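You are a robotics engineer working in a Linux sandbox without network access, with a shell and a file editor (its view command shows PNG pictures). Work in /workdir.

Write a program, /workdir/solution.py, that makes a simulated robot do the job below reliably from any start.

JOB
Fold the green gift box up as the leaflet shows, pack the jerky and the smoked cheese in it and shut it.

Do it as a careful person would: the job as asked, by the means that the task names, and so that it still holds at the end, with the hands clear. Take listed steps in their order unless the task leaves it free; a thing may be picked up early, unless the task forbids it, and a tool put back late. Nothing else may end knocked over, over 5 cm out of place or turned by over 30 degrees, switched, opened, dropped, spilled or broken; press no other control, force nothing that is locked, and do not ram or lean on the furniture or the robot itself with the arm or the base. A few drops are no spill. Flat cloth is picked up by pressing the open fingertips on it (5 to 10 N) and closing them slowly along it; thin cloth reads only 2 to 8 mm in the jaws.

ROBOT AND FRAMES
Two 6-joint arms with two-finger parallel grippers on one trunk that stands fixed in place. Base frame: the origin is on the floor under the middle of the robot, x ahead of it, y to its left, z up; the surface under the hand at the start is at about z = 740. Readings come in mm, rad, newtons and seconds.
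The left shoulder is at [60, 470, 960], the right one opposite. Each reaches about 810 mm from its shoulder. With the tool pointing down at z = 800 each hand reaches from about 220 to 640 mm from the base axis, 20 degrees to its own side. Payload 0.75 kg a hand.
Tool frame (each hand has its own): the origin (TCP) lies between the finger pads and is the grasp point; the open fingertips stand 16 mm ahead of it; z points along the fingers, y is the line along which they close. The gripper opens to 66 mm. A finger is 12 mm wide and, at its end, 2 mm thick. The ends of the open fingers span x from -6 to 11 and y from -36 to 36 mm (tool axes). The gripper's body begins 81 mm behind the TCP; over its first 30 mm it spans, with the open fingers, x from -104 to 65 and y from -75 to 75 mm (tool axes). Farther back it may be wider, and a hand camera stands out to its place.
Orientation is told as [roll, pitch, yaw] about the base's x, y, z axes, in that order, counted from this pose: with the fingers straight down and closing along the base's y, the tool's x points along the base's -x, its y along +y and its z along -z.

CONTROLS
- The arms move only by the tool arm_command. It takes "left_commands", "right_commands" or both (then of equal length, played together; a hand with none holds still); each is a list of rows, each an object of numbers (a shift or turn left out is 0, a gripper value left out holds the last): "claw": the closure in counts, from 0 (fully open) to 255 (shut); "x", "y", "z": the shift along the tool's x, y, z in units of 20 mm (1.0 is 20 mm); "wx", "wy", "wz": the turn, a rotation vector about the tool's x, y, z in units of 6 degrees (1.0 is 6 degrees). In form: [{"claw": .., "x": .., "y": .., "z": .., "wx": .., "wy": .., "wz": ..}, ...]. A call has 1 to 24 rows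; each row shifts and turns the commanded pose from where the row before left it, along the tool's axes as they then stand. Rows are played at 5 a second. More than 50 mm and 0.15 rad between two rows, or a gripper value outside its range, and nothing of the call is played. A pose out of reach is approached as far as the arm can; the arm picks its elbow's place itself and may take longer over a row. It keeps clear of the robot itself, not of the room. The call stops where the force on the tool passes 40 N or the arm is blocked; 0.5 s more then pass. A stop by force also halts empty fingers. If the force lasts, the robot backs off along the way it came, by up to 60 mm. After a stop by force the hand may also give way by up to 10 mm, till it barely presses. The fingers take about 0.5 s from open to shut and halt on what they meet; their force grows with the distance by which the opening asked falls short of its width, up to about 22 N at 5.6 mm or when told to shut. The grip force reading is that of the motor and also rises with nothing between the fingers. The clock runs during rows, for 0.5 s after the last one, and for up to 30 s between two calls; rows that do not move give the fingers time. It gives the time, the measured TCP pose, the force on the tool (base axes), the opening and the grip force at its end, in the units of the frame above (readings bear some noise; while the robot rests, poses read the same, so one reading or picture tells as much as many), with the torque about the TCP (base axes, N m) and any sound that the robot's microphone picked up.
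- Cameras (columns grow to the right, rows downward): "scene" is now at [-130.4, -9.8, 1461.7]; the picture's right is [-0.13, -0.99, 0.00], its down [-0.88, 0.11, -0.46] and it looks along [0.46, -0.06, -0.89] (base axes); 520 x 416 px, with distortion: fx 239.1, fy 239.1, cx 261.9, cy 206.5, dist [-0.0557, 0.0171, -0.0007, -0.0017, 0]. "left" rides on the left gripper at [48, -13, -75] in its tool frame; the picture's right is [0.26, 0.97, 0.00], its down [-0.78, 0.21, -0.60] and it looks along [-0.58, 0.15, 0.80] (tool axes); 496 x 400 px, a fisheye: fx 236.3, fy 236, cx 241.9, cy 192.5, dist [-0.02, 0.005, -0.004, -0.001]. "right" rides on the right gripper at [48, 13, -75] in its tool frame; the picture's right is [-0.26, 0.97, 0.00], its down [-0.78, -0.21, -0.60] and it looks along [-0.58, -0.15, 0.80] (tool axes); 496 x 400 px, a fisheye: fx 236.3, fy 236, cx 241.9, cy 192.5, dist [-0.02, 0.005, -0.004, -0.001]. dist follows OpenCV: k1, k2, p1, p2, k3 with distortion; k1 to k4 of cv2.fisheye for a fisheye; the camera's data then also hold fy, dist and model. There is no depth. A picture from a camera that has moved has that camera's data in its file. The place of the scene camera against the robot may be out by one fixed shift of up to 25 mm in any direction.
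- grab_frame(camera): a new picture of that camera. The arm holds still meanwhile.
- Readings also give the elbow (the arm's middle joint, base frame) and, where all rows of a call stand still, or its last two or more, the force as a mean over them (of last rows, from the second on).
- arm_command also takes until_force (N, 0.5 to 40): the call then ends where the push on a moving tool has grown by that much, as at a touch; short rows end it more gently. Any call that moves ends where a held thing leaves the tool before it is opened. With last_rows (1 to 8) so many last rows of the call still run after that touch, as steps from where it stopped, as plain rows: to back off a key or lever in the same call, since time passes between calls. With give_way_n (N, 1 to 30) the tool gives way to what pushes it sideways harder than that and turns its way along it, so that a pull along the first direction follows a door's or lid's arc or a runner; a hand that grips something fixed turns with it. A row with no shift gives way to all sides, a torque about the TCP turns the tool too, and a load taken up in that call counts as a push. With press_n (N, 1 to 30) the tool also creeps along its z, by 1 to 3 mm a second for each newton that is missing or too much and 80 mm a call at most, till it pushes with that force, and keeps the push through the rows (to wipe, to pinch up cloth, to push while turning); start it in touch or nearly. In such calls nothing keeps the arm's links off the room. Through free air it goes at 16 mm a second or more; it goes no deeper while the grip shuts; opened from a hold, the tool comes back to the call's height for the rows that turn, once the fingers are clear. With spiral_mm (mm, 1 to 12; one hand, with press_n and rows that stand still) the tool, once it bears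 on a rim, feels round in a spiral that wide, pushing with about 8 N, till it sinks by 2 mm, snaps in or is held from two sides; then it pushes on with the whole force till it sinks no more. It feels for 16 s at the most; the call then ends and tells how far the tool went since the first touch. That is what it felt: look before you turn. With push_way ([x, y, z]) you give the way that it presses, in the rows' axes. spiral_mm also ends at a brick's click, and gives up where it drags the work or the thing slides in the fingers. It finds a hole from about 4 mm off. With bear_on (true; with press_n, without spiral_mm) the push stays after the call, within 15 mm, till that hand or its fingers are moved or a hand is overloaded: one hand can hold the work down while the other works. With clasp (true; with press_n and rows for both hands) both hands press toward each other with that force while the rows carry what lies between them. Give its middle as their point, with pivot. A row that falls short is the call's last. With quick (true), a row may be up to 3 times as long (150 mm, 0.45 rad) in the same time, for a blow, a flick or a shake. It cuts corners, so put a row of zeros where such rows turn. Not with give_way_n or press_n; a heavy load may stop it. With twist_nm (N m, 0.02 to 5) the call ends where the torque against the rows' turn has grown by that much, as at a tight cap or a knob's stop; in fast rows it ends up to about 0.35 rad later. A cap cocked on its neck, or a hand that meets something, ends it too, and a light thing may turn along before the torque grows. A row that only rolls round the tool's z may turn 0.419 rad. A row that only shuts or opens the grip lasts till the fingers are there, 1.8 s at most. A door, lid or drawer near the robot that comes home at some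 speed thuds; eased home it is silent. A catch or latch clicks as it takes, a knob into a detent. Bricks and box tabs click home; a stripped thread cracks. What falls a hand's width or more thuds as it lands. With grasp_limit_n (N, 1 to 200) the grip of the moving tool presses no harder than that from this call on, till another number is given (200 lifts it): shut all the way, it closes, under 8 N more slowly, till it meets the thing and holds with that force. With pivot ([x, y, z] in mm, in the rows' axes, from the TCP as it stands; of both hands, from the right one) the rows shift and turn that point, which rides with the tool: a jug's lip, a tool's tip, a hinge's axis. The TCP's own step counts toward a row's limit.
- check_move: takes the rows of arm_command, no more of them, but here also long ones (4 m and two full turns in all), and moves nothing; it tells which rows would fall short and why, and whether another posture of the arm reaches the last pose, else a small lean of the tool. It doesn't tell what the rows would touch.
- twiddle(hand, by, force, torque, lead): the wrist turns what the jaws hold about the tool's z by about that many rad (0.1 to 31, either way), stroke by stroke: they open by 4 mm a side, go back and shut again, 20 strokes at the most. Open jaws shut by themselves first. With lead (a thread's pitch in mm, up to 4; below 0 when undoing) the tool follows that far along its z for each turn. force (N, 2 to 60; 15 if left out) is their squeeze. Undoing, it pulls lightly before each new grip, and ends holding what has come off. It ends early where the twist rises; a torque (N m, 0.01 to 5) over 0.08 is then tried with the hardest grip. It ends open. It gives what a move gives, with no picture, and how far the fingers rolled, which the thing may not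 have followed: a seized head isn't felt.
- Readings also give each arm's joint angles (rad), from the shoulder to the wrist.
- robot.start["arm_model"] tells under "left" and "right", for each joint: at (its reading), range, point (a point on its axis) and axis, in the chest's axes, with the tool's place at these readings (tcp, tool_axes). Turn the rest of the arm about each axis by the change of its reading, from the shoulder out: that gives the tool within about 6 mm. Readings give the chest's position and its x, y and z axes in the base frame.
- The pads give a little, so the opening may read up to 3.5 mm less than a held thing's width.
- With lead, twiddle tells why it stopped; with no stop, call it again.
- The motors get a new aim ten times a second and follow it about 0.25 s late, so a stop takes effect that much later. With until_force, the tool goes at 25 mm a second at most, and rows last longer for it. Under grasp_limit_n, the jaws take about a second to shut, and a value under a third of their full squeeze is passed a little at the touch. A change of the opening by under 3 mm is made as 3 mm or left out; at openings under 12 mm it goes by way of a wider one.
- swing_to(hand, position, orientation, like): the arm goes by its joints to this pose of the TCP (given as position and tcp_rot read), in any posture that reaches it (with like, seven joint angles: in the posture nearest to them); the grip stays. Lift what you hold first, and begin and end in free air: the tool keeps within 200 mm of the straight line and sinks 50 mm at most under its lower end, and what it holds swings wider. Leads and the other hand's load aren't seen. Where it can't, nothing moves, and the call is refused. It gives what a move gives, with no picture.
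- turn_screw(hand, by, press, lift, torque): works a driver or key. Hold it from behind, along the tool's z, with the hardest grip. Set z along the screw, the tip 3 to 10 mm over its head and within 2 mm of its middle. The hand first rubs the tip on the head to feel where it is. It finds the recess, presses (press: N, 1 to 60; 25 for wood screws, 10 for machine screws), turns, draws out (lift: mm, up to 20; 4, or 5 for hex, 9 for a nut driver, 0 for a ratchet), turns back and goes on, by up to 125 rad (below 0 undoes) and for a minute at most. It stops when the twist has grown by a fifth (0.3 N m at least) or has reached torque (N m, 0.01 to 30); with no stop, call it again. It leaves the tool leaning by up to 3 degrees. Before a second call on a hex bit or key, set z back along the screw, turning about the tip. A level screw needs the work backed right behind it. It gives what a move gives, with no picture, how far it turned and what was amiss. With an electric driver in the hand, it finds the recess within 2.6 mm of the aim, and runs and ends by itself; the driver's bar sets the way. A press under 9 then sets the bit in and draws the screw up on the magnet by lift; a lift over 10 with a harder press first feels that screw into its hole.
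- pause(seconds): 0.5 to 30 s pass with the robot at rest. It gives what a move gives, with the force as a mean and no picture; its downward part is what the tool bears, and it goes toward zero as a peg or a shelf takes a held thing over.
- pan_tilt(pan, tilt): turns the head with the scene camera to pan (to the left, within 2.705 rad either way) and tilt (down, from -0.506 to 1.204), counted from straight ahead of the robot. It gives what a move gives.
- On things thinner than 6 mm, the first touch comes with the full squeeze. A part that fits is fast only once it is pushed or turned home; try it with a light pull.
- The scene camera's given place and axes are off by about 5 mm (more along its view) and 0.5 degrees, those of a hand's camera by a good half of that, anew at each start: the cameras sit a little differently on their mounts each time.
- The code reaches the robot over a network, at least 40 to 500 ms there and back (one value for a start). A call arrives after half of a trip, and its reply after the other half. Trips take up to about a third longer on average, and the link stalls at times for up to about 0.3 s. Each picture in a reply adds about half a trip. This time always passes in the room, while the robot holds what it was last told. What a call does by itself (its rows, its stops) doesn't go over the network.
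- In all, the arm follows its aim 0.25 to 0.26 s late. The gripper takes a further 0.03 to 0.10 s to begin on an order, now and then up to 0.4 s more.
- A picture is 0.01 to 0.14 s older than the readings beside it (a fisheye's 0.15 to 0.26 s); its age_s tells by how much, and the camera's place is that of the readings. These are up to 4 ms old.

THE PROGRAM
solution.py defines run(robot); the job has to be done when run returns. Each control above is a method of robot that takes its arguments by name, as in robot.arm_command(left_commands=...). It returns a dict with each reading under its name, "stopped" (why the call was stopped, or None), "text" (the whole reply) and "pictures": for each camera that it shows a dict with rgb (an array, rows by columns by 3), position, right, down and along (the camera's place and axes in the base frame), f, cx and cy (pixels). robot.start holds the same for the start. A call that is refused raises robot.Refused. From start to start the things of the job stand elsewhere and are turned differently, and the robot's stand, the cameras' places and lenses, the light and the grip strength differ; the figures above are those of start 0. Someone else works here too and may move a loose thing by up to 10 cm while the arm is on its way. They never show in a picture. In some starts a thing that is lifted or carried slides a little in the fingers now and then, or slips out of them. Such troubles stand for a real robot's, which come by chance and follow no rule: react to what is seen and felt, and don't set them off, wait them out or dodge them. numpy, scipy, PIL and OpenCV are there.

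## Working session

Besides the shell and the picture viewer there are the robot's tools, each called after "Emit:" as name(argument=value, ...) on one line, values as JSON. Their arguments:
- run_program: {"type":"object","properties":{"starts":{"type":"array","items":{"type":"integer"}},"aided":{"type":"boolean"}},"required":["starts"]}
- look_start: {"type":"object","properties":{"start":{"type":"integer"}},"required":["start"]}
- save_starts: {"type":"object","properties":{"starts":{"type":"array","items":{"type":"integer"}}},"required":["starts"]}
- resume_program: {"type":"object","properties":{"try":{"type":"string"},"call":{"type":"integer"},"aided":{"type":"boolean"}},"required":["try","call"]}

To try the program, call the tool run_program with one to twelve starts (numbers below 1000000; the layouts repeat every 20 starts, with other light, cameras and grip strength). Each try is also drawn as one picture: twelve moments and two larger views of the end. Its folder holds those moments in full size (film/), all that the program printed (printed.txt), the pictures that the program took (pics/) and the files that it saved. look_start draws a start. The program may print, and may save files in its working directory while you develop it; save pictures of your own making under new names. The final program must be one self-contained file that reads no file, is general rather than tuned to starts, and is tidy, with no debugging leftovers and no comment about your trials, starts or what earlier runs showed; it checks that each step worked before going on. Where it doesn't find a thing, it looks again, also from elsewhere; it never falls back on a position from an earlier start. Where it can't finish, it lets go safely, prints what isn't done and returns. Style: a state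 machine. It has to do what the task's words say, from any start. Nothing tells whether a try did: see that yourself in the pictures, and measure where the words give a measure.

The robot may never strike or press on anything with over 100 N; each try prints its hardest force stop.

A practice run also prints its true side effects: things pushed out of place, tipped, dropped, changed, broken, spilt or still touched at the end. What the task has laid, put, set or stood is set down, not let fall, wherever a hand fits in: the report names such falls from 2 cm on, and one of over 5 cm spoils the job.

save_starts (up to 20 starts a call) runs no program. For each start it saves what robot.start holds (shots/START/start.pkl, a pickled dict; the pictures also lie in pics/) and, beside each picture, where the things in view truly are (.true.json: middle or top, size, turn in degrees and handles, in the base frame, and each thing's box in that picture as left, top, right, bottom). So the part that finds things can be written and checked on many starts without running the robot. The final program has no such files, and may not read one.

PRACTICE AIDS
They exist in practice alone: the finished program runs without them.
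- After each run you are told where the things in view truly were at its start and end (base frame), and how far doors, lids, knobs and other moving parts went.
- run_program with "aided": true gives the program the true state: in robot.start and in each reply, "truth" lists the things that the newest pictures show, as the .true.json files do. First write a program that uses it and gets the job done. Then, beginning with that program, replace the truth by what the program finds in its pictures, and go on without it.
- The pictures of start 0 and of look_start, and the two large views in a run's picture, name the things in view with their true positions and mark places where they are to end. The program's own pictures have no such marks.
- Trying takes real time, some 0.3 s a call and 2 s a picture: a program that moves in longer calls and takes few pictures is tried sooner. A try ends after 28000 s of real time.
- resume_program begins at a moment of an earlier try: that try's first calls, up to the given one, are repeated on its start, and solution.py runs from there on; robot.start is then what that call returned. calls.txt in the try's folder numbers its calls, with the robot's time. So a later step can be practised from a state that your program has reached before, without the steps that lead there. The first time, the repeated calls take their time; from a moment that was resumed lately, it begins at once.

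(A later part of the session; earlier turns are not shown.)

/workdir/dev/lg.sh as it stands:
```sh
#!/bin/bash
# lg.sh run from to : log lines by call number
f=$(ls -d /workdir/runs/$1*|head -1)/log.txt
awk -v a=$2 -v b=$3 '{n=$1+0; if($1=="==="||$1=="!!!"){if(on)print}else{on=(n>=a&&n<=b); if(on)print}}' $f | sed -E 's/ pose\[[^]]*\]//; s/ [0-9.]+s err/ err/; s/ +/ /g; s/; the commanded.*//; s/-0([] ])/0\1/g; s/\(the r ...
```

Emit:
run_program(starts=[23,28,24,39,22,35,26,25], aided=true)

```text
start 23: the program ran to its end; ended at 1005 s after 553 calls; force stops 2, the hardest at 40 N; side effects: none; picture: runs/053_start23/film.png
truly, at the start (base frame, mm): green gift box middle [334.0, 18.0, 741.0], turned -8.0 degrees; jerky middle [313.0, -262.0, 750.0], turned -88.0 degrees; green gift box inside top [334.0, 19.0, 743.0], turned -8.0 degrees; smoked cheese middle [438.0, -240.0, 751.0], turned 173.0 degrees; green gift box back wall middle [349.0, 125.0, 741.0], turned to -0.0 degrees (shut 90.0, open 0.0); green gift box right side middle [446.0, 3.0, 741.0], turned to -0.0 degrees (shut 90.0, open 0.0); gift box leaflet middle [588.0, 55.0, 873.0], turned -91.0 degrees; green gift box inner wall middle [312.0, -148.0, 741.0], turned to -0.0 degrees (shut 90.0, open 0.0); green gift box right back ear middle [461.0, 109.0, 741.0], turned to 0.0 degrees (shut 90.0, open 0.0); green gift box left side middle [222.0, 33.0, 741.0], turned to -0.0 degrees (shut 90.0, open 0.0); green gift box left back ear middle [237.0, 139.0, 741.0], turned to 0.0 degrees (shut 90.0, open 0.0); green gift box wall top middle [316.0, -119.0, 741.0], turned to -0.0 degrees (shut 90.0, open 0.0); green gift box front wall middle [320.0, -90.0, 741.0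], turned to -0.0 degrees (shut 90.0, open 0.0); green gift box lid middle [362.0, 227.0, 741.0], turned to 0.0 degrees (shut 90.0, open 0.0); green gift box right front ear middle [432.0, -104.0, 741.0], turned to -0.0 degrees (shut 90.0, open 0.0); green gift box right lid wing middle [464.0, 217.0, 741.0], turned to 0.0 degrees (shut 90.0, open 0.0)
truly, at the end (base frame, mm): green gift box middle [334.0, 42.0, 742.0], turned -1.0 degrees; jerky middle [307.0, -330.0, 750.0], turned -88.0 degrees; green gift box inside top [334.0, 44.0, 743.0], turned -1.0 degrees; smoked cheese middle [426.0, -270.0, 751.0], turned 173.0 degrees; green gift box lid flap middle [341.0, 352.0, 742.0], turned to 0.1 degrees (shut 90.0, open 0.0); breaker points middle [333.0, -513.0, 748.0], turned -90.0 degrees; green gift box left lid wing middle [236.0, 259.0, 742.0], turned to 0.2 degrees (shut 90.0, open 0.0); green gift box lid middle [338.0, 253.0, 741.0], turned to -0.0 degrees (shut 90.0, open 0.0); condenser middle [408.0, -513.0, 748.0], turned -90.0 degrees; green gift box wall top middle [331.0, -72.0, 787.0], turned to 40.4 degrees (shut 90.0, open 0.0); green gift box inner wall middle [331.0, -47.0, 798.0], turned to 70.3 degrees (shut 90.0, open 0.0); green gift box right lid wing middle [441.0, 254.0, 742.0], turned to 0.1 degrees (shut 90.0, open 0.0); green gift box front wall middle [331.0, -56.0, 763.0], turned to 52.0 degrees (shut 90.0, open 0.0); green gift box left front ear middle [274.0, -37.0, 769.0], turned to 86.6 degrees (shut 90.0, open 0.0); green gift box right front ear middle [390.0, -40.0, 769.0], turned to 86.1 degrees (shut 90.0, open 0.0); green gift box back wall middle [336.0, 150.0, 742.0], turned to -0.0 degrees (shut 90.0, open 0.0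)
truly, parts that move: green gift box back wall turns from 90 (shut) to 0 (open) degrees: -0 at the start, -1.7 to 0.8 on the way, -0 at the end; green gift box right side turns from 90 (shut) to 0 (open) degrees: -0 at the start, -0 to 157.3 on the way, 88.3 at the end; green gift box inner wall turns from 90 (shut) to 0 (open) degrees: -0 at the start, -1.3 to 122.1 on the way, 70.3 at the end; green gift box right back ear turns from 90 (shut) to 0 (open) degrees: 0 at the start, -66.3 to 159.8 on the way, 90.2 at the end; green gift box left side turns from 90 (shut) to 0 (open) degrees: -0 at the start, -0 to 156.8 on the way, 89 at the end; green gift box left back ear turns from 90 (shut) to 0 (open) degrees: 0 at the start, -64.6 to 160 on the way, 85.6 at the end; green gift box wall top turns from 90 (shut) to 0 (open) degrees: -0 at the start, -0 to 70.6 on the way, 40.4 at the end; green gift box front wall turns from 90 (shut) to 0 (open) degrees: -0 at the start, -4.7 to 90.5 on the way, 52 at the end
@ 122 make_room: the move was stopped: stopped in row 1 (right hand): the held thing left the tool; the commanded pose is now the measured one
@ 378 crease_front: the move was stopped: stopped in row 6 (right hand): the force on the tool passed its limit at 40 N (the readings are from after the stop); the commanded pose is now the measured one
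@ 407 crease_front: the move was stopped: stopped in row 6 (right hand): the force on the tool passed its limit at 40 N (the readings are from after the stop); the commanded pose is now the measured one
@ 477 latch_front: the tabs did not click
@ 543 latch_front: the tabs did not click
Not done: crease_front, roll_front, latch_front, raise_back, fold_wing -1, fold_wing 1, fold_flap, pack smoked cheese, pack jerky, shut_lid, press_lid

start 28: the program ran to its end; ended at 808 s after 415 calls; force stops 0; side effects: none; picture: runs/053_start28/film.png
truly, at the start (base frame, mm): green gift box middle [442.0, -16.0, 741.0], turned 12.0 degrees; jerky middle [332.0, -260.0, 750.0], turned 179.0 degrees; green gift box inside top [442.0, -14.0, 743.0], turned 12.0 degrees; smoked cheese middle [609.0, -287.0, 751.0], turned -98.0 degrees; green gift box left back ear middle [309.0, 65.0, 741.0], turned to 0.0 degrees (shut 90.0, open 0.0); green gift box back wall middle [419.0, 90.0, 741.0], turned to -0.0 degrees (shut 90.0, open 0.0); green gift box left side middle [332.0, -40.0, 741.0], turned to -0.0 degrees (shut 90.0, open 0.0); green gift box left lid wing middle [296.0, 172.0, 741.0], turned to 0.0 degrees (shut 90.0, open 0.0); green gift box lid middle [397.0, 191.0, 741.0], turned to 0.0 degrees (shut 90.0, open 0.0); green gift box right back ear middle [530.0, 113.0, 741.0], turned to 0.0 degrees (shut 90.0, open 0.0); green gift box right lid wing middle [496.0, 216.0, 741.0], turned to 0.0 degrees (shut 90.0, open 0.0); green gift box left front ear middle [355.0, -145.0, 741.0], turned to -0.0 degrees (shut 90.0, open 0.0); green gift box right side middle [553.0, 8.0, 741.0], turned to -0.0 degrees (shut 90.0, open 0.0); green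 gift box lid flap middle [376.0, 287.0, 741.0], turned to 0.0 degrees (shut 90.0, open 0.0); green gift box front wall middle [465.0, -122.0, 741.0], turned to -0.0 degrees (shut 90.0, open 0.0); green gift box inner wall middle [478.0, -179.0, 741.0], turned to -0.0 degrees (shut 90.0, open 0.0)
truly, at the end (base frame, mm): green gift box middle [367.0, 37.0, 742.0], turned 0.0 degrees; jerky middle [334.0, -298.0, 750.0], turned 179.0 degrees; green gift box inside top [367.0, 39.0, 743.0], turned 0.0 degrees; smoked cheese middle [609.0, -287.0, 751.0], turned -98.0 degrees; green gift box right front ear middle [425.0, -43.0, 769.0], turned to 85.7 degrees (shut 90.0, open 0.0); green gift box inner wall middle [367.0, -64.0, 806.0], turned to 70.5 degrees (shut 90.0, open 0.0); green gift box wall top middle [367.0, -81.0, 784.0], turned to 16.0 degrees (shut 90.0, open 0.0); green gift box right side middle [454.0, 37.0, 768.0], turned to 87.7 degrees (shut 90.0, open 0.0); green gift box front wall middle [367.0, -62.0, 761.0], turned to 48.5 degrees (shut 90.0, open 0.0); green gift box left front ear middle [308.0, -44.0, 770.0], turned to 84.3 degrees (shut 90.0, open 0.0); green gift box right back ear middle [425.0, 115.0, 769.0], turned to 90.0 degrees (shut 90.0, open 0.0); green gift box left side middle [279.0, 37.0, 768.0], turned to 86.8 degrees (shut 90.0, open 0.0); green gift box left back ear middle [308.0, 116.0, 770.0], turned to 88.6 degrees (shut 90.0, open 0.0); green gift box back wall middle [367.0, 145.0, 742.0], turned to 0.0 degrees (shut 90.0, open 0.0); green gift box lid flap middle [367.0, 347.0, 742.0], turned to 0.1 degrees (shut 90.0, open 0.0); green gift box left lid wing middle [265.0, 252.0, 742.0], turned to 0.1 degrees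 (shut 90.0, open 0.0)
truly, parts that move: green gift box left back ear turns from 90 (shut) to 0 (open) degrees: 0 at the start, -52.3 to 160.9 on the way, 88.6 at the end; green gift box back wall turns from 90 (shut) to 0 (open) degrees: -0 at the start, -1.8 to 0.9 on the way, 0 at the end; green gift box left side turns from 90 (shut) to 0 (open) degrees: -0 at the start, -0 to 153.1 on the way, 86.8 at the end; green gift box left lid wing turns from 90 (shut) to 0 (open) degrees: 0 at the start, 0 to 0.1 on the way, 0.1 at the end; green gift box lid turns from 90 (shut) to 0 (open) degrees: 0 at the start, -0.6 to 0.7 on the way, -0 at the end; green gift box right back ear turns from 90 (shut) to 0 (open) degrees: 0 at the start, -70.4 to 159.8 on the way, 90 at the end; green gift box right lid wing turns from 90 (shut) to 0 (open) degrees: 0 at the start, 0 to 0.1 on the way, 0.1 at the end; green gift box left front ear turns from 90 (shut) to 0 (open) degrees: -0 at the start, -52.4 to 140.4 on the way, 84.3 at the end
@ 370 roll_front: the right hand cannot reach [438. -23. 758.]
letting go: the right hand cannot reach [461. -80. 932.]
@ 379 @ 379 crease_front: the right hand cannot reach [461. -80. 932.]
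letting go: the right hand cannot reach [450. -38. 943.]
@ 402 roll_front: the right hand cannot reach [437. -26. 758.]
letting go: the right hand cannot reach [442. -38. 850.]
@ 410 @ 410 crease_front: the right hand cannot reach [442. -38. 850.]
letting go: the right hand cannot reach [451. -37. 874.]
letting go: the right hand cannot reach [439. -41. 850.]
Not done: crease_front, roll_front, latch_front, raise_back, fold_wing -1, fold_wing 1, fold_flap, pack smoked cheese, pack jerky, shut_lid, press_lid

start 24: the program ran to its end; ended at 941 s after 490 calls; force stops 0; side effects: jerky box is still touched; picture: runs/053_start24/film.png
truly, at the start (base frame, mm): green gift box middle [378.0, 199.0, 741.0], turned -2.0 degrees; jerky middle [394.0, -148.0, 750.0], turned -162.0 degrees; green gift box inside top [378.0, 201.0, 743.0], turned -2.0 degrees; smoked cheese middle [546.0, -33.0, 751.0], turned -76.0 degrees; green gift box right back ear middle [495.0, 302.0, 741.0], turned to 0.0 degrees (shut 90.0, open 0.0); green gift box back wall middle [382.0, 307.0, 741.0], turned to -0.0 degrees (shut 90.0, open 0.0); green gift box right side middle [491.0, 194.0, 741.0], turned to -0.0 degrees (shut 90.0, open 0.0); gift box leaflet middle [671.0, 269.0, 873.0], turned -90.0 degrees; green gift box right lid wing middle [489.0, 409.0, 741.0], turned to 0.0 degrees (shut 90.0, open 0.0); green gift box lid middle [386.0, 410.0, 741.0], turned to 0.0 degrees (shut 90.0, open 0.0); green gift box inner wall middle [371.0, 32.0, 741.0], turned to -0.0 degrees (shut 90.0, open 0.0); green gift box wall top middle [372.0, 61.0, 741.0], turned to -0.0 degrees (shut 90.0, open 0.0); green gift box left back ear middle [269.0, 311.0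, 741.0], turned to 0.0 degrees (shut 90.0, open 0.0); green gift box left side middle [265.0, 204.0, 741.0], turned to -0.0 degrees (shut 90.0, open 0.0); green gift box front wall middle [373.0, 91.0, 741.0], turned to -0.0 degrees (shut 90.0, open 0.0); green gift box right front ear middle [486.0, 87.0, 741.0], turned to -0.0 degrees (shut 90.0, open 0.0)
truly, at the end (base frame, mm): green gift box middle [369.0, 43.0, 741.0], turned 0.0 degrees; jerky middle [475.0, -225.0, 750.0], turned -117.0 degrees; green gift box inside top [369.0, 45.0, 743.0], turned 0.0 degrees; smoked cheese middle [324.0, -327.0, 751.0], turned -121.0 degrees; green gift box right back ear middle [427.0, 122.0, 769.0], turned to 89.5 degrees (shut 90.0, open 0.0); green gift box left back ear middle [311.0, 121.0, 769.0], turned to 91.2 degrees (shut 90.0, open 0.0); green gift box back wall middle [369.0, 152.0, 741.0], turned to 0.0 degrees (shut 90.0, open 0.0); green gift box right side middle [456.0, 43.0, 768.0], turned to 88.9 degrees (shut 90.0, open 0.0); green gift box left side middle [282.0, 43.0, 768.0], turned to 88.7 degrees (shut 90.0, open 0.0); green gift box right front ear middle [427.0, -37.0, 769.0], turned to 86.5 degrees (shut 90.0, open 0.0); green gift box left front ear middle [311.0, -37.0, 769.0], turned to 86.3 degrees (shut 90.0, open 0.0); green gift box front wall middle [369.0, -55.0, 762.0], turned to 51.5 degrees (shut 90.0, open 0.0); green gift box inner wall middle [369.0, -51.0, 804.0], turned to 73.7 degrees (shut 90.0, open 0.0); green gift box wall top middle [369.0, -72.0, 786.0], turned to 21.1 degrees (shut 90.0, open 0.0); green gift box lid middle [369.0, 255.0, 741.0], turned to -0.0 degrees (shut 90.0, open 0.0); green gift box right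 lid wing middle [472.0, 258.0, 742.0], turned to 0.4 degrees (shut 90.0, open 0.0)
truly, parts that move: green gift box right back ear turns from 90 (shut) to 0 (open) degrees: 0 at the start, -68.2 to 158.4 on the way, 89.5 at the end; green gift box back wall turns from 90 (shut) to 0 (open) degrees: -0 at the start, -1.6 to 0.6 on the way, 0 at the end; green gift box right side turns from 90 (shut) to 0 (open) degrees: -0 at the start, -0 to 158 on the way, 88.9 at the end; green gift box right lid wing turns from 90 (shut) to 0 (open) degrees: 0 at the start, 0 to 0.4 on the way, 0.4 at the end; green gift box lid turns from 90 (shut) to 0 (open) degrees: 0 at the start, -0.6 to 0.4 on the way, -0 at the end; green gift box inner wall turns from 90 (shut) to 0 (open) degrees: -0 at the start, -0 to 128.1 on the way, 73.7 at the end; green gift box wall top turns from 90 (shut) to 0 (open) degrees: -0 at the start, -3.6 to 45.5 on the way, 21.1 at the end; green gift box left back ear turns from 90 (shut) to 0 (open) degrees: 0 at the start, -68.5 to 159.9 on the way, 91.2 at the end
@ 101 make_room: the smoked cheese is not between the fingers
@ 119 make_room: the smoked cheese is not between the fingers
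@ 335 fold_ears: an ear is not between the fingers
@ 421 roll_front: the right hand cannot reach [432. -25. 758.]
letting go: the right hand cannot reach [440. -31. 819.]
letting go: the right hand cannot reach [438. -46. 876.]
@ 430 @ 430 crease_front: the right hand cannot reach [438. -46. 876.]
letting go: the right hand cannot reach [434. -27. 909.]
@ 469 roll_front: the right hand cannot reach [433. -26. 758.]
letting go: the right hand cannot reach [441. -30. 819.]
Not done: roll_front, latch_front, raise_back, fold_wing -1, fold_wing 1, fold_flap, pack smoked cheese, pack jerky, shut_lid, press_lid

start 39: the program ran to its end; ended at 820 s after 379 calls; force stops 0; side effects: none; picture: runs/053_start39/film.png
truly, at the start (base frame, mm): green gift box middle [422.0, 92.0, 741.0], turned 7.0 degrees; jerky middle [462.0, -203.0, 750.0], turned -70.0 degrees; green gift box inside top [422.0, 94.0, 743.0], turned 7.0 degrees; smoked cheese middle [619.0, -72.0, 751.0], turned 5.0 degrees; green gift box inner wall middle [442.0, -74.0, 741.0], turned to -0.0 degrees (shut 90.0, open 0.0); green gift box wall top middle [439.0, -45.0, 741.0], turned to -0.0 degrees (shut 90.0, open 0.0); green gift box left front ear middle [323.0, -28.0, 741.0], turned to -0.0 degrees (shut 90.0, open 0.0); green gift box front wall middle [435.0, -15.0, 741.0], turned to -0.0 degrees (shut 90.0, open 0.0); green gift box left back ear middle [297.0, 185.0, 741.0], turned to 0.0 degrees (shut 90.0, open 0.0); green gift box left side middle [310.0, 78.0, 741.0], turned to -0.0 degrees (shut 90.0, open 0.0); green gift box back wall middle [409.0, 200.0, 741.0], turned to -0.0 degrees (shut 90.0, open 0.0); green gift box left lid wing middle [294.0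, 293.0, 741.0], turned to 0.0 degrees (shut 90.0, open 0.0); green gift box lid middle [396.0, 302.0, 741.0], turned to 0.0 degrees (shut 90.0, open 0.0); green gift box right front ear middle [547.0, -1.0, 741.0], turned to -0.0 degrees (shut 90.0, open 0.0); breaker points middle [433.0, -463.0, 748.0], turned -90.0 degrees; green gift box right back ear middle [521.0, 212.0, 741.0], turned to 0.0 degrees (shut 90.0, open 0.0)
truly, at the end (base frame, mm): green gift box middle [380.0, 41.0, 742.0], turned -1.0 degrees; jerky middle [492.0, -235.0, 750.0], turned -69.0 degrees; green gift box inside top [380.0, 42.0, 743.0], turned -1.0 degrees; smoked cheese middle [619.0, -72.0, 751.0], turned 5.0 degrees; green gift box lid flap middle [386.0, 350.0, 742.0], turned to 0.1 degrees (shut 90.0, open 0.0); breaker points middle [433.0, -463.0, 748.0], turned -90.0 degrees; green gift box left lid wing middle [282.0, 257.0, 742.0], turned to 0.5 degrees (shut 90.0, open 0.0); green gift box lid middle [384.0, 252.0, 742.0], turned to -0.1 degrees (shut 90.0, open 0.0); green gift box wall top middle [378.0, -73.0, 787.0], turned to 40.7 degrees (shut 90.0, open 0.0); condenser middle [508.0, -463.0, 748.0], turned -90.0 degrees; green gift box inner wall middle [379.0, -48.0, 797.0], turned to 72.2 degrees (shut 90.0, open 0.0); green gift box front wall middle [378.0, -57.0, 763.0], turned to 52.1 degrees (shut 90.0, open 0.0); green gift box left front ear middle [320.0, -39.0, 769.0], turned to 85.5 degrees (shut 90.0, open 0.0); green gift box right lid wing middle [487.0, 253.0, 742.0], turned to 0.1 degrees (shut 90.0, open 0.0); breaker plate middle [459.0, -560.0, 749.0], turned -90.0 degrees; green gift box right front ear middle [436.0, -40.0, 769.0], turned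 to 86.5 degrees (shut 90.0, open 0.0)
truly, parts that move: green gift box inner wall turns from 90 (shut) to 0 (open) degrees: -0 at the start, -0 to 123.2 on the way, 72.2 at the end; green gift box wall top turns from 90 (shut) to 0 (open) degrees: -0 at the start, -4.5 to 72.2 on the way, 40.7 at the end; green gift box left front ear turns from 90 (shut) to 0 (open) degrees: -0 at the start, -52.3 to 141.5 on the way, 85.5 at the end; green gift box front wall turns from 90 (shut) to 0 (open) degrees: -0 at the start, -4.4 to 90.5 on the way, 52.1 at the end; green gift box left back ear turns from 90 (shut) to 0 (open) degrees: 0 at the start, -52.3 to 159.4 on the way, 80.3 at the end; green gift box left side turns from 90 (shut) to 0 (open) degrees: -0 at the start, -0 to 153.1 on the way, 87.7 at the end; green gift box back wall turns from 90 (shut) to 0 (open) degrees: -0 at the start, -1.6 to 0.8 on the way, 0.1 at the end; green gift box left lid wing turns from 90 (shut) to 0 (open) degrees: 0 at the start, 0 to 0.5 on the way, 0.5 at the end
@ 354 latch_front: the tabs did not click
letting go: the right hand cannot reach [441. -41. 850.]
@ 362 @ 362 crease_front: the right hand cannot reach [441. -41. 850.]
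letting go: the right hand cannot reach [450. -39. 875.]
letting go: the right hand cannot reach [436. -45. 850.]
@ 367 @ 367 crease_front: the right hand cannot reach [436. -45. 850.]
letting go: the right hand cannot reach [447. -42. 873.]
letting go: the right hand cannot reach [436. -45. 850.]
@ 372 @ 372 crease_front: the right hand cannot reach [436. -45. 850.]
letting go: the right hand cannot reach [447. -43. 884.]
Not done: crease_front, roll_front, latch_front, raise_back, fold_wing -1, fold_wing 1, fold_flap, pack smoked cheese, pack jerky, shut_lid, press_lid

start 22: the program ran to its end; ended at 799 s after 419 calls; force stops 0; side effects: jerky box is still touched; picture: runs/053_start22/film.png
truly, at the start (base frame, mm): green gift box middle [382.0, 94.0, 741.0], turned 20.0 degrees; jerky middle [320.0, -180.0, 750.0], turned 87.0 degrees; green gift box inside top [381.0, 96.0, 743.0], turned 20.0 degrees; smoked cheese middle [598.0, -156.0, 751.0], turned 160.0 degrees; green gift box back wall middle [345.0, 196.0, 741.0], turned to -0.0 degrees (shut 90.0, open 0.0); green gift box right back ear middle [452.0, 233.0, 741.0], turned to 0.0 degrees (shut 90.0, open 0.0); green gift box right side middle [488.0, 132.0, 741.0], turned to -0.0 degrees (shut 90.0, open 0.0); green gift box lid middle [311.0, 293.0, 741.0], turned to 0.0 degrees (shut 90.0, open 0.0); green gift box left back ear middle [239.0, 158.0, 741.0], turned to 0.0 degrees (shut 90.0, open 0.0); green gift box left front ear middle [311.0, -45.0, 741.0], turned to -0.0 degrees (shut 90.0, open 0.0); green gift box left side middle [275.0, 56.0, 741.0], turned to -0.0 degrees (shut 90.0, open 0.0); green gift box right lid wing middle [406.0, 331.0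, 741.0], turned to 0.0 degrees (shut 90.0, open 0.0); green gift box inner wall middle [438.0, -64.0, 741.0], turned to -0.0 degrees (shut 90.0, open 0.0); green gift box wall top middle [428.0, -36.0, 741.0], turned to -0.0 degrees (shut 90.0, open 0.0); green gift box front wall middle [418.0, -8.0, 741.0], turned to -0.0 degrees (shut 90.0, open 0.0); green gift box left lid wing middle [213.0, 262.0, 741.0], turned to 0.0 degrees (shut 90.0, open 0.0)
truly, at the end (base frame, mm): green gift box middle [365.0, 37.0, 741.0], turned 0.0 degrees; jerky middle [319.0, -333.0, 750.0], turned 87.0 degrees; green gift box inside top [365.0, 38.0, 743.0], turned 0.0 degrees; smoked cheese middle [598.0, -156.0, 751.0], turned 160.0 degrees; green gift box right back ear middle [424.0, 115.0, 770.0], turned to 89.5 degrees (shut 90.0, open 0.0); green gift box left back ear middle [305.0, 114.0, 770.0], turned to 90.1 degrees (shut 90.0, open 0.0); green gift box back wall middle [365.0, 145.0, 741.0], turned to 0.0 degrees (shut 90.0, open 0.0); green gift box right side middle [453.0, 37.0, 768.0], turned to 86.7 degrees (shut 90.0, open 0.0); green gift box left side middle [276.0, 36.0, 768.0], turned to 85.4 degrees (shut 90.0, open 0.0); green gift box right front ear middle [424.0, -44.0, 770.0], turned to 84.6 degrees (shut 90.0, open 0.0); green gift box left front ear middle [306.0, -45.0, 770.0], turned to 83.6 degrees (shut 90.0, open 0.0); green gift box front wall middle [365.0, -62.0, 762.0], turned to 51.1 degrees (shut 90.0, open 0.0); green gift box inner wall middle [365.0, -62.0, 807.0], turned to 70.9 degrees (shut 90.0, open 0.0); green gift box wall top middle [365.0, -80.0, 786.0], turned to 15.0 degrees (shut 90.0, open 0.0); green gift box lid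 middle [364.0, 248.0, 741.0], turned to -0.0 degrees (shut 90.0, open 0.0); green gift box left lid wing middle [262.0, 251.0, 742.0], turned to 0.0 degrees (shut 90.0, open 0.0)
truly, parts that move: green gift box back wall turns from 90 (shut) to 0 (open) degrees: -0 at the start, -1.7 to 0.5 on the way, 0 at the end; green gift box right back ear turns from 90 (shut) to 0 (open) degrees: 0 at the start, -70.5 to 158.6 on the way, 89.5 at the end; green gift box right side turns from 90 (shut) to 0 (open) degrees: -0 at the start, -0 to 158.6 on the way, 86.7 at the end; green gift box lid turns from 90 (shut) to 0 (open) degrees: 0 at the start, -0.7 to 0.6 on the way, -0 at the end; green gift box left back ear turns from 90 (shut) to 0 (open) degrees: 0 at the start, -36.9 to 161.1 on the way, 90.1 at the end; green gift box left front ear turns from 90 (shut) to 0 (open) degrees: -0 at the start, -37 to 140.8 on the way, 83.6 at the end; green gift box left side turns from 90 (shut) to 0 (open) degrees: -0 at the start, -0 to 149.1 on the way, 85.4 at the end; green gift box right lid wing turns from 90 (shut) to 0 (open) degrees: 0 at the start, 0 to 0.6 on the way, 0.5 at the end
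@ 103 make_room: the move was stopped: stopped in row 3 (right hand): the held thing left the tool; the commanded pose is now the measured one
@ 366 roll_front: the right hand cannot reach [433. -20. 758.]
letting go: the right hand cannot reach [438. -35. 850.]
@ 374 @ 374 crease_front: the right hand cannot reach [438. -35. 850.]
letting go: the right hand cannot reach [447. -35. 874.]
@ 398 roll_front: the right hand cannot reach [434. -21. 758.]
letting go: the right hand cannot reach [443. -32. 819.]
Not done: roll_front, latch_front, raise_back, fold_wing -1, fold_wing 1, fold_flap, pack smoked cheese, pack jerky, shut_lid, press_lid

start 35: the program ran to its end; ended at 1261 s after 592 calls; force stops 0; side effects: none; picture: runs/053_start35/film.png
truly, at the start (base frame, mm): green gift box middle [317.0, 232.0, 741.0], turned 26.0 degrees; jerky middle [321.0, -73.0, 750.0], turned 23.0 degrees; green gift box inside top [316.0, 233.0, 743.0], turned 26.0 degrees; smoked cheese middle [520.0, -81.0, 751.0], turned 135.0 degrees; green gift box right side middle [418.0, 282.0, 741.0], turned to -0.0 degrees (shut 90.0, open 0.0); green gift box right back ear middle [371.0, 378.0, 741.0], turned to 0.0 degrees (shut 90.0, open 0.0); green gift box back wall middle [269.0, 329.0, 741.0], turned to -0.0 degrees (shut 90.0, open 0.0); green gift box right front ear middle [465.0, 185.0, 741.0], turned to -0.0 degrees (shut 90.0, open 0.0); green gift box front wall middle [364.0, 135.0, 741.0], turned to -0.0 degrees (shut 90.0, open 0.0); gift box leaflet middle [653.0, 329.0, 873.0], turned -91.0 degrees; green gift box right lid wing middle [314.0, 469.0, 741.0], turned to 0.0 degrees (shut 90.0, open 0.0); green gift box wall top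 middle [378.0, 108.0, 741.0], turned to -0.0 degrees (shut 90.0, open 0.0); green gift box lid middle [223.0, 421.0, 741.0], turned to -0.0 degrees (shut 90.0, open 0.0); green gift box left side middle [215.0, 182.0, 741.0], turned to -0.0 degrees (shut 90.0, open 0.0); green gift box inner wall middle [391.0, 81.0, 741.0], turned to -0.0 degrees (shut 90.0, open 0.0); green gift box left back ear middle [168.0, 278.0, 741.0], turned to 0.0 degrees (shut 90.0, open 0.0)
truly, at the end (base frame, mm): green gift box middle [358.0, -6.0, 741.0], turned -1.0 degrees; smoked cheese middle [387.0, 2.0, 754.0], turned 90.0 degrees; breaker points middle [383.0, -363.0, 748.0], turned -90.0 degrees; condenser middle [458.0, -363.0, 748.0], turned -90.0 degrees; breaker plate middle [409.0, -460.0, 749.0], turned -90.0 degrees; green gift box wall top middle [357.0, -84.0, 795.0], turned to 88.2 degrees (shut 90.0, open 0.0); green gift box front wall middle [357.0, -87.0, 768.0], turned to 89.5 degrees (shut 90.0, open 0.0); green gift box lid flap middle [357.0, -76.0, 779.0], turned to 89.1 degrees (shut 90.0, open 0.0); green gift box inner wall middle [357.0, -80.0, 769.0], turned to 91.1 degrees (shut 90.0, open 0.0); green gift box lid middle [358.0, 2.0, 797.0], turned to 90.3 degrees (shut 90.0, open 0.0); green gift box left lid wing middle [275.0, -1.0, 777.0], turned to 87.9 degrees (shut 90.0, open 0.0); green gift box left side middle [271.0, -4.0, 768.0], turned to 89.3 degrees (shut 90.0, open 0.0); green gift box right lid wing middle [440.0, -4.0, 777.0], turned to 89.1 degrees (shut 90.0, open 0.0); green gift box right side middle [445.0, -7.0, 768.0], turned to 89.3 degrees (shut 90.0, open 0.0); green gift box left back ear middle [302.0, 74.0, 768.0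], turned to 89.4 degrees (shut 90.0, open 0.0); gift box leaflet middle [653.0, 329.0, 873.0], turned -91.0 degrees
truly, parts that move: green gift box right side turns from 90 (shut) to 0 (open) degrees: -0 at the start, -0 to 148.6 on the way, 89.3 at the end; green gift box right back ear turns from 90 (shut) to 0 (open) degrees: 0 at the start, -34.6 to 158.8 on the way, 89.4 at the end; green gift box back wall turns from 90 (shut) to 0 (open) degrees: -0 at the start, -1.8 to 90.5 on the way, 87.4 at the end; green gift box right front ear turns from 90 (shut) to 0 (open) degrees: -0 at the start, -34.7 to 146.6 on the way, 89.6 at the end; green gift box front wall turns from 90 (shut) to 0 (open) degrees: -0 at the start, -5.1 to 90.5 on the way, 89.5 at the end; green gift box right lid wing turns from 90 (shut) to 0 (open) degrees: 0 at the start, 0 to 152.9 on the way, 89.1 at the end; green gift box wall top turns from 90 (shut) to 0 (open) degrees: -0 at the start, -2.8 to 89.4 on the way, 88.2 at the end; green gift box lid turns from 90 (shut) to 0 (open) degrees: -0 at the start, -6.9 to 91.9 on the way, 90.3 at the end
@ 104 make_room: the move was stopped: stopped in row 7 (right hand): the held thing left the tool; the commanded pose is now the measured one
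The box is folded, packed and shut.

start 26: the program ran to its end; ended at 743 s after 393 calls; force stops 0; side effects: jerky box is still touched; picture: runs/053_start26/film.png
truly, at the start (base frame, mm): green gift box middle [393.0, 84.0, 741.0], turned 1.0 degrees; jerky middle [466.0, -140.0, 750.0], turned 14.0 degrees; green gift box inside top [393.0, 85.0, 743.0], turned 1.0 degrees; smoked cheese middle [627.0, -161.0, 751.0], turned -142.0 degrees; green gift box inner wall middle [395.0, -84.0, 741.0], turned to -0.0 degrees (shut 90.0, open 0.0); green gift box left side middle [280.0, 82.0, 741.0], turned to -0.0 degrees (shut 90.0, open 0.0); green gift box wall top middle [395.0, -54.0, 741.0], turned to -0.0 degrees (shut 90.0, open 0.0); green gift box left back ear middle [279.0, 190.0, 741.0], turned to 0.0 degrees (shut 90.0, open 0.0); green gift box left front ear middle [282.0, -25.0, 741.0], turned to -0.0 degrees (shut 90.0, open 0.0); green gift box front wall middle [395.0, -25.0, 741.0], turned to -0.0 degrees (shut 90.0, open 0.0); green gift box back wall middle [392.0, 192.0, 741.0], turned to -0.0 degrees (shut 90.0, open 0.0); green gift box right front ear middle [508.0, -23.0, 741.0], turned to -0.0 degrees (shut 90.0, open 0.0); breaker points middle [483.0, -413.0, 748.0], turned -90.0 degrees; green gift box left lid wing middle [289.0, 297.0, 741.0], turned to 0.0 degrees (shut 90.0, open 0.0); green gift box right side middle [507.0, 85.0, 741.0], turned to -0.0 degrees (shut 90.0, open 0.0); green gift box lid middle [391.0, 295.0, 741.0], turned to 0.0 degrees (shut 90.0, open 0.0)
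truly, at the end (base frame, mm): green gift box middle [368.0, 42.0, 741.0], turned 0.0 degrees; jerky middle [506.0, -176.0, 750.0], turned 60.0 degrees; green gift box inside top [368.0, 44.0, 743.0], turned 0.0 degrees; smoked cheese middle [627.0, -161.0, 751.0], turned -142.0 degrees; green gift box right back ear middle [427.0, 120.0, 770.0], turned to 89.9 degrees (shut 90.0, open 0.0); green gift box left back ear middle [311.0, 120.0, 768.0], turned to 90.2 degrees (shut 90.0, open 0.0); green gift box back wall middle [368.0, 150.0, 741.0], turned to 0.0 degrees (shut 90.0, open 0.0); green gift box right side middle [456.0, 42.0, 768.0], turned to 86.0 degrees (shut 90.0, open 0.0); green gift box left side middle [281.0, 42.0, 768.0], turned to 90.0 degrees (shut 90.0, open 0.0); green gift box left front ear middle [311.0, -38.0, 768.0], turned to 87.2 degrees (shut 90.0, open 0.0); green gift box right front ear middle [427.0, -39.0, 770.0], turned to 83.9 degrees (shut 90.0, open 0.0); green gift box front wall middle [368.0, -57.0, 762.0], turned to 50.3 degrees (shut 90.0, open 0.0); green gift box inner wall middle [368.0, -60.0, 808.0], turned to 67.7 degrees (shut 90.0, open 0.0); green gift box wall top middle [368.0, -75.0, 785.0], turned to 12.1 degrees (shut 90.0, open 0.0); green gift box lid middle [368.0, 253.0, 741.0], turned to -0.0 degrees (shut 90.0, open 0.0); green gift box right lid wing middle [470.0, 257.0, 742.0], turned to 0.3 degrees (shut 90.0, open 0.0)
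truly, parts that move: green gift box inner wall turns from 90 (shut) to 0 (open) degrees: -0 at the start, -1.3 to 117.3 on the way, 67.7 at the end; green gift box left side turns from 90 (shut) to 0 (open) degrees: -0 at the start, -0 to 159.3 on the way, 90 at the end; green gift box wall top turns from 90 (shut) to 0 (open) degrees: -0 at the start, -0 to 31.2 on the way, 12.1 at the end; green gift box left back ear turns from 90 (shut) to 0 (open) degrees: 0 at the start, -72.8 to 158.1 on the way, 90.2 at the end; green gift box left front ear turns from 90 (shut) to 0 (open) degrees: -0 at the start, -72.8 to 145 on the way, 87.2 at the end; green gift box front wall turns from 90 (shut) to 0 (open) degrees: -0 at the start, -7.3 to 90.5 on the way, 50.3 at the end; green gift box back wall turns from 90 (shut) to 0 (open) degrees: -0 at the start, -1.9 to 0.3 on the way, 0 at the end; green gift box right front ear turns from 90 (shut) to 0 (open) degrees: -0 at the start, -64.9 to 142 on the way, 83.9 at the end
@ 333 roll_front: the right hand cannot reach [441. -28. 760.]
@ 359 roll_front: the right hand cannot reach [439. -27. 760.]
Not done: roll_front, latch_front, raise_back, fold_wing -1, fold_wing 1, fold_flap, pack smoked cheese, pack jerky, shut_lid, press_lid

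start 25: the program ran to its end; ended at 1086 s after 558 calls; force stops 0; side effects: none; picture: runs/053_start25/film.png
truly, at the start (base frame, mm): green gift box middle [329.0, 157.0, 741.0], turned 3.0 degrees; jerky middle [382.0, -124.0, 750.0], turned 7.0 degrees; green gift box inside top [329.0, 159.0, 743.0], turned 3.0 degrees; smoked cheese middle [379.0, -197.0, 751.0], turned -177.0 degrees; green gift box right side middle [442.0, 163.0, 741.0], turned to -0.0 degrees (shut 90.0, open 0.0); green gift box back wall middle [323.0, 265.0, 741.0], turned to -0.0 degrees (shut 90.0, open 0.0); green gift box right back ear middle [436.0, 270.0, 741.0], turned to 0.0 degrees (shut 90.0, open 0.0); green gift box front wall middle [334.0, 49.0, 741.0], turned to -0.0 degrees (shut 90.0, open 0.0); green gift box right front ear middle [447.0, 55.0, 741.0], turned to -0.0 degrees (shut 90.0, open 0.0); green gift box left side middle [216.0, 151.0, 741.0], turned to -0.0 degrees (shut 90.0, open 0.0); green gift box wall top middle [336.0, 19.0, 741.0], turned to -0.0 degrees (shut 90.0, open 0.0); green gift box left back ear middle [211.0, 259.0, 741.0], turned to 0.0 degrees (shut 90.0, open 0.0); green gift box inner wall middle [337.0, -11.0, 741.0], turned to -0.0 degrees (shut 90.0, open 0.0); green gift box lid middle [318.0, 368.0, 741.0], turned to 0.0 degrees (shut 90.0, open 0.0); green gift box left front ear middle [221.0, 44.0, 741.0], turned to -0.0 degrees (shut 90.0, open 0.0); green gift box right lid wing middle [420.0, 376.0, 741.0], turned to 0.0 degrees (shut 90.0, open 0.0)
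truly, at the end (base frame, mm): green gift box middle [370.0, -2.0, 741.0], turned 0.0 degrees; smoked cheese middle [402.0, 4.0, 754.0], turned -90.0 degrees; breaker points middle [433.0, -413.0, 748.0], turned -90.0 degrees; green gift box wall top middle [370.0, -80.0, 795.0], turned to 83.7 degrees (shut 90.0, open 0.0); condenser middle [508.0, -413.0, 748.0], turned -90.0 degrees; green gift box front wall middle [370.0, -83.0, 768.0], turned to 89.5 degrees (shut 90.0, open 0.0); green gift box inner wall middle [370.0, -76.0, 769.0], turned to 96.0 degrees (shut 90.0, open 0.0); green gift box lid flap middle [370.0, -72.0, 774.0], turned to 87.2 degrees (shut 90.0, open 0.0); breaker plate middle [459.0, -510.0, 749.0], turned -90.0 degrees; green gift box lid middle [370.0, 6.0, 795.0], turned to 92.0 degrees (shut 90.0, open 0.0); green gift box left lid wing middle [287.0, 2.0, 775.0], turned to 88.0 degrees (shut 90.0, open 0.0); green gift box left side middle [283.0, -2.0, 768.0], turned to 89.3 degrees (shut 90.0, open 0.0); green gift box right lid wing middle [452.0, 2.0, 775.0], turned to 89.0 degrees (shut 90.0, open 0.0); green gift box right side middle [456.0, -2.0, 768.0], turned to 89.3 degrees (shut 90.0, open 0.0); green gift box left back ear middle [312.0, 77.0, 768.0], turned to 89.4 degrees (shut 90.0, open 0.0); green gift box back wall middle [370.0, 81.0, 768.0], turned to 87.6 degrees (shut 90.0, open 0.0)
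truly, parts that move: green gift box right side turns from 90 (shut) to 0 (open) degrees: -0 at the start, -0 to 158.2 on the way, 89.3 at the end; green gift box back wall turns from 90 (shut) to 0 (open) degrees: -0 at the start, -1.7 to 90.5 on the way, 87.6 at the end; green gift box right back ear turns from 90 (shut) to 0 (open) degrees: 0 at the start, -68.9 to 160.4 on the way, 89.4 at the end; green gift box front wall turns from 90 (shut) to 0 (open) degrees: -0 at the start, -4.9 to 90.5 on the way, 89.5 at the end; green gift box right front ear turns from 90 (shut) to 0 (open) degrees: -0 at the start, -69 to 145.6 on the way, 89.6 at the end; green gift box left side turns from 90 (shut) to 0 (open) degrees: -0 at the start, -0 to 151.9 on the way, 89.3 at the end; green gift box wall top turns from 90 (shut) to 0 (open) degrees: -0 at the start, -2.1 to 88 on the way, 83.7 at the end; green gift box left back ear turns from 90 (shut) to 0 (open) degrees: 0 at the start, -48.1 to 159.6 on the way, 89.4 at the end
The box is folded, packed and shut.
```

```bash
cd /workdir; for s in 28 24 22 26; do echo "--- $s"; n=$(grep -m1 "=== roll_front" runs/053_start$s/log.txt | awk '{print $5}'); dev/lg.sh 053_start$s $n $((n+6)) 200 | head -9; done
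```

```text
--- 28
365 crease_front:1306 r[0 -132 100] e[0 0 -2] F[1 1 -6] o27 box[-7 -4 1 0 0]
=== roll_front () call 365 t=721
366 roll_front:1322 r[64 -181 95] e[0 0 -2] F[9 5 -3] o40 box[-7 -4 1 0 0]
367 roll_front:1323 r[65 -161 48] e[1 2 -1] F[-5 -1 4] o46 box[-7 -4 1 0 0]
368 roll_front:1324 r[64 -68 52] e[0 1 -2] F[-7 -8 5] o43 box[-7 -4 1 0 0] F=90 T=10 I=78 RFe=90 LFe=91
369 roll_front:1328 r[63 -66 29] e[-1 8 7] F[-3 -5 13] o37 box[-7 -4 1 0 0] T=23 I=112
370 roll_front:1331 r[63 -70 25] e[-1 9 5] F[-1 -1 8] o31 box[-7 -4 1 0 0] T=29 I=116
!!! TROUBLE the right hand cannot reach [438. -23. 758.]
371 draw_back:930 r[62 -71 21] e[-2 7 1] F[-12 -12 3] o43 box[-7 -4 1 0 0]
--- 24
416 crease_front:1306 r[2 -134 99] e[2 -2 -2] F[1 0 -5] o27 box[0 -3 1 0 0]
=== roll_front () call 416 t=812
417 roll_front:1322 r[63 -183 94] e[-1 -2 -2] F[9 6 -4] o40 box[0 -3 1 0 0]
418 roll_front:1323 r[63 -162 49] e[-1 1 0] F[-6 -3 5] o46 box[0 -3 1 0 0]
419 roll_front:1324 r[64 -69 52] e[0 0 -2] F[-7 -7 5] o43 box[0 -3 1 0 0] F=88 T=9 I=82 RFe=89 LFe=89
420 roll_front:1328 r[59 -69 19] e[-5 6 -3] F[-2 -3 7] o25 box[0 -3 1 0 0] F=90 T=28 I=127
421 roll_front:1331 r[60 -73 16] e[-4 6 -4] F[6 7 1] o18 box[0 -3 1 0 0] T=41 I=125
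!!! TROUBLE the right hand cannot reach [432. -25. 758.]
422 draw_back:930 r[60 -73 17] e[-4 5 -3] F[4 5 2] o30 box[0 -3 1 0 0] T=36
--- 22
361 crease_front:1306 r[-1 -133 101] e[-1 -1 -1] F[0 -1 -5] o27 box[-6 -5 1 0 0]
=== roll_front () call 361 t=696
362 roll_front:1322 r[63 -181 96] e[-1 0 0] F[10 6 -3] o40 box[-6 -5 1 0 0]
363 roll_front:1323 r[63 -163 48] e[-1 0 -1] F[-6 -3 5] o46 box[-6 -5 1 0 0]
364 roll_front:1324 r[61 -69 51] e[-3 0 -3] F[-9 -9 5] o43 box[-6 -5 1 0 0] F=90 T=13 I=78 Rs=86 RFe=90 LFe=91
365 roll_front:1328 r[63 -65 38] e[-1 9 16] F[-9 -11 20] o37 box[-6 -5 1 0 0] T=20 I=105 RFe=94
366 roll_front:1331 r[63 -69 34] e[-1 10 14] F[2 4 14] o32 box[-6 -5 1 0 0] T=24 I=112 RFe=90
!!! TROUBLE the right hand cannot reach [433. -20. 758.]
367 draw_back:930 r[61 -70 26] e[-3 9 6] F[-4 -3 4] o45 box[-6 -5 1 0 0] I=115
--- 26
329 crease_front:1306 r[-1 -134 100] e[-1 -2 -2] F[0 -1 -6] o27 box[-4 0 1 0 0]
=== roll_front () call 329 t=627
330 roll_front:1322 r[64 -181 95] e[0 0 -2] F[10 7 -4] o40 box[-4 0 1 0 0]
331 roll_front:1323 r[63 -162 48] e[-1 1 -1] F[-6 -3 4] o46 box[-4 0 1 0 0]
332 roll_front:1324 r[63 -70 51] e[-1 -2 -3] F[-8 -10 5] o43 box[-4 0 1 0 0] F=90 T=14 I=76 RFe=91 LFe=90
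333 roll_front:1328 r[61 -70 25] e[-3 5 3] F[-9 -11 12] o32 box[-4 0 1 0 0] T=29 I=115
!!! TROUBLE the right hand cannot reach [441. -28. 760.]
334 draw_back:930 r[60 -69 20] e[-4 6 -3] F[10 11 1] o44 box[-4 0 1 0 0] T=24
335 draw_back:932 r[73 -82 79] e[2 -3 -2] F[1 0 -5] o64 box[-4 0 1 0 0] F=49 T=11 I=64 RFe=83 LFe=84
```

```bash
cd /workdir; for s in 39 35 25; do echo "--- $s"; n=$(grep -m1 "=== roll_front" runs/053_start$s/log.txt | awk '{print $5}'); dev/lg.sh 053_start$s $((n+1)) $((n+25)) 200 | sed '/=== raise_back/,$d' | sed '/draw_back/,$d'; done
```

```text
--- 39
321 roll_front:1322 r[65 -182 95] e[1 -1 -2] F[9 6 -4] o40 box[-4 -1 1 -1 0]
322 roll_front:1323 r[64 -163 48] e[0 0 -1] F[-7 -2 3] o47 box[-4 -1 1 -1 0]
323 roll_front:1324 r[65 -70 51] e[1 -2 -3] F[-7 -8 5] o44 box[-4 -1 1 -1 0] F=90 T=7 I=82 RFe=90 LFe=90
324 roll_front:1328 r[61 -70 25] e[-3 5 3] F[-1 -3 12] o30 box[-4 -1 1 -1 0] T=28 I=117
325 roll_front:1331 r[61 -75 20] e[-3 4 0] F[-4 -3 6] o20 box[-4 -1 1 -1 0] T=39 I=123
326 roll_front:1334 r[58 -71 9] e[-6 0 -9] F[8 10 8] o28 box[-4 -1 1 0 0] T=35
327 roll_front:1331 r[58 -80 9] e[-6 -1 -11] F[2 5 -8] o9 box[-4 -1 1 -1 0] T=57 Ls=88
=== latch_front () call 327 t=728
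328 latch_front:1350 l[1 24 5] e[2 0 2] F[-4 3 3] o0 box[-4 -1 2 -1 0] I=120
329 latch_front:1350 l[1 24 82] e[1 0 -1] F[0 0 -5] o0 box[0 -3 2 -1 0]
330 latch_front:1351 r[63 -81 17] e[-1 -3 -3] F[1 2 -3] o8 box[1 -2 9 0 1]
331 latch_front:1352 l[-69 51 104] e[1 1 -1] F[3 -4 -4] o0 box[2 -2 10 0 1]
332 latch_front:1353 l[-72 -77 69] e[0 -1 -1] F[-7 13 2] o0 box[4 -3 10 0 1]
333 latch_front:1354 l[-70 -76 65] e[2 0 5] F[0 -2 9] o0 box[9 -4 7 -1 2] T=60
334 latch_front:1356 l[-70 -76 60] e[2 0 3] F[2 -5 25] o0 r[69 -83 15] e[5 -4 -5] F[6 6 -7] o8 box[9 -3 4 -1 2]
335 latch_front:1358 l[-70 -76 60] e[2 0 4] F[-3 3 31] o0 box[9 -3 4 -1 2]
336 latch_front:1359 r[67 -83 20] e[3 -4 0] F[2 1 0] o14 box[9 -3 2 -1 0] T=69 I=109
337 latch_front:1363 r[68 -82 19] e[4 -4 -1] F[15 15 0] o10 box[9 -3 2 -1 0]
338 latch_front:1358 l[-68 -76 59] e[4 0 3] F[2 -2 32] o0 box[9 -3 2 -1 0]
339 latch_front:1359 r[67 -82 18] e[3 -4 -2] F[11 11 -1] o13 box[9 -3 2 -1 0]
340 latch_front:1363 r[67 -82 18] e[3 -4 -2] F[-7 -8 0] o10 box[9 -3 2 -1 0]
341 latch_front:1358 l[-69 -76 59] e[3 0 3] F[5 -10 36] o0 box[9 -3 2 -1 0]
342 latch_front:1359 r[66 -84 18] e[2 -5 -2] F[-10 -10 -1] o16 box[9 -3 2 -1 0]
343 latch_front:1363 r[67 -83 18] e[3 -4 -2] F[-5 -6 0] o10 box[9 -3 2 -1 0]
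344 latch_front:1358 l[-69 -76 59] e[3 0 3] F[-3 7 34] o0 box[9 -3 2 -1 0]
345 latch_front:1359 r[65 -84 17] e[1 -5 -3] F[-9 -10 -1] o20 box[9 -3 2 -1 0]
--- 35
391 roll_front:1322 r[65 -182 95] e[1 -1 -2] F[9 5 -3] o40 box[-7 2 1 0 0]
392 roll_front:1323 r[66 -164 49] e[2 0 0] F[-6 -3 5] o47 box[-7 2 1 0 0]
393 roll_front:1324 r[64 -67 52] e[0 1 -2] F[-7 -8 4] o44 box[-7 2 1 0 0] F=90 T=9 I=79 RFe=90 LFe=90
394 roll_front:1328 r[61 -67 25] e[-3 8 3] F[1 2 11] o29 box[-7 2 1 0 0] T=27 I=120
395 roll_front:1331 r[61 -72 19] e[-3 7 -1] F[7 7 8] o19 box[-7 2 1 0 0] T=40 I=124
396 roll_front:1334 r[59 -70 8] e[-5 1 -10] F[-11 -12 4] o28 box[-7 2 1 0 0] T=37
397 roll_front:1331 r[58 -77 7] e[-6 1 -13] F[16 21 -2] o9 box[-7 2 1 0 0] T=58
=== latch_front () call 397 t=843
398 latch_front:1350 l[0 19 4] e[-1 -3 1] F[1 -1 1] o0 box[-7 1 2 0 0] I=121
399 latch_front:1350 l[-1 18 84] e[-2 -4 1] F[3 -3 -5] o0 box[-1 -2 4 -1 0]
400 latch_front:1351 r[64 -80 16] e[0 -2 -4] F[15 17 -6] o9 box[-1 -1 9 0 1]
401 latch_front:1352 l[-73 51 104] e[-3 1 -1] F[3 -3 -4] o0 box[0 -1 10 0 1]
402 latch_front:1353 l[-72 -77 71] e[0 -1 1] F[-7 12 1] o0 box[0 -1 10 0 1]
403 latch_front:1354 l[-70 -77 66] e[2 -1 6] F[0 2 8] o0 box[4 -2 7 -1 2]
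404 latch_front:1356 l[-70 -77 60] e[2 -1 3] F[0 1 23] o0 r[67 -81 15] e[3 -3 -5] F[8 9 -4] o9 box[5 -1 5 -1 2] T=61
405 latch_front:1358 l[-70 -77 59] e[2 -1 3] F[-1 2 29] o0 box[5 -1 5 -1 2] I=118
406 latch_front:1359 r[65 -81 14] e[1 -3 -6] F[13 13 -4] o13 box[5 -1 2 -1 0] T=82 I=97 Rs=89 heard: click, click
408 latch_front:1364 l[-68 -76 57] e[4 0 1] F[4 -5 5] o0 box[5 -1 2 -1 0] T=88 I=92
409 latch_front:1364 l[-70 -76 91] e[2 0 0] F[0 -1 -5] o0 box[5 -1 2 -1 0]
410 latch_front:1365 l[-70 50 104] e[0 0 -1] F[5 -9 -2] o0 box[5 -1 2 -1 0]
411 latch_front:1376 l[-51 120 155] e[-1 0 0] F[5 -7 -1] o0 box[4 -1 2 -2 0]
412 release_front:1392 r[67 -80 20] e[3 -2 0] F[13 13 -3] o24 box[4 -2 2 -2 0]
413 release_front:1393 r[67 -79 98] e[3 0 -2] F[0 1 -4] o24 box[4 -2 2 -2 0]
--- 25
357 roll_front:1322 r[63 -182 98] e[-1 -1 1] F[9 5 -4] o40 box[1 1 1 1 0]
358 roll_front:1323 r[66 -163 52] e[2 0 2] F[-3 -2 5] o46 box[1 1 1 1 0]
359 roll_front:1324 r[62 -67 53] e[-2 1 -1] F[-8 -9 5] o43 box[1 1 1 1 0] F=90 T=10 I=79 RFe=90 LFe=90
360 roll_front:1328 r[60 -70 24] e[-4 5 1] F[-7 -11 9] o26 box[1 1 1 1 0] T=26 I=125
361 roll_front:1331 r[61 -73 20] e[-3 5 0] F[-4 -5 6] o19 box[1 1 1 1 0] T=40
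362 roll_front:1334 r[60 -72 16] e[-4 -1 -4] F[-10 -12 4] o27 box[1 1 1 1 0] right hand out of reach, approached as far as the arm can: row 1 (row 1: joint 2 at its end (1 is at the shoulder); short b
363 roll_front:1331 r[59 -79 13] e[-5 0 -7] F[15 22 -10] o8 box[1 1 1 1 0] T=58 I=122
=== latch_front () call 363 t=702
364 latch_front:1350 l[2 21 3] e[4 -2 0] F[-3 2 1] o0 box[0 0 2 1 0]
365 latch_front:1350 l[1 22 82] e[2 0 -1] F[-2 0 -6] o0 box[7 -3 6 0 0]
366 latch_front:1351 r[67 -82 24] e[3 -4 4] F[10 9 -4] o9 box[9 -2 11 0 1]
367 latch_front:1352 l[-66 50 103] e[4 0 -2] F[4 -5 -4] o0 box[10 -2 12 0 1]
368 latch_front:1353 l[-69 -78 67] e[3 -2 -3] F[-4 7 1] o0 box[10 -2 12 0 1]
369 latch_front:1354 l[-68 -78 61] e[4 -2 1] F[1 -2 7] o0 box[13 -2 10 0 4]
370 latch_front:1356 l[-68 -77 58] e[4 -1 1] F[-3 3 24] o0 r[68 -83 24] e[4 -4 4] F[-4 -4 -7] o8 box[13 -2 8 -1 4] T=60
371 latch_front:1358 l[-68 -77 58] e[4 -1 2] F[0 -2 30] o0 box[13 -2 8 -1 4] I=119
372 latch_front:1359 r[68 -82 26] e[4 -4 6] F[11 12 -2] o13 box[15 -3 2 -1 0] T=82 I=98 heard: click, click
374 latch_front:1364 l[-64 -76 55] e[8 0 -1] F[6 -10 5] o0 box[14 -2 2 -1 0] T=88 I=92
375 latch_front:1364 l[-67 -72 87] e[5 4 -4] F[-1 -1 -4] o0 box[14 -1 2 -1 0]
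376 latch_front:1365 l[-66 48 104] e[4 -2 -1] F[4 -10 -2] o0 box[14 -1 2 -1 0]
377 latch_front:1376 l[-46 119 154] e[4 -1 -1] F[6 -8 0] o0 box[14 -1 2 -1 0]
378 release_front:1392 r[68 -82 32] e[4 -4 12] F[-7 -7 -3] o24 box[14 -1 2 -1 0]
379 release_front:1393 r[68 -81 107] e[4 -2 7] F[-11 -13 1] o24 box[14 -1 2 -1 0]
```

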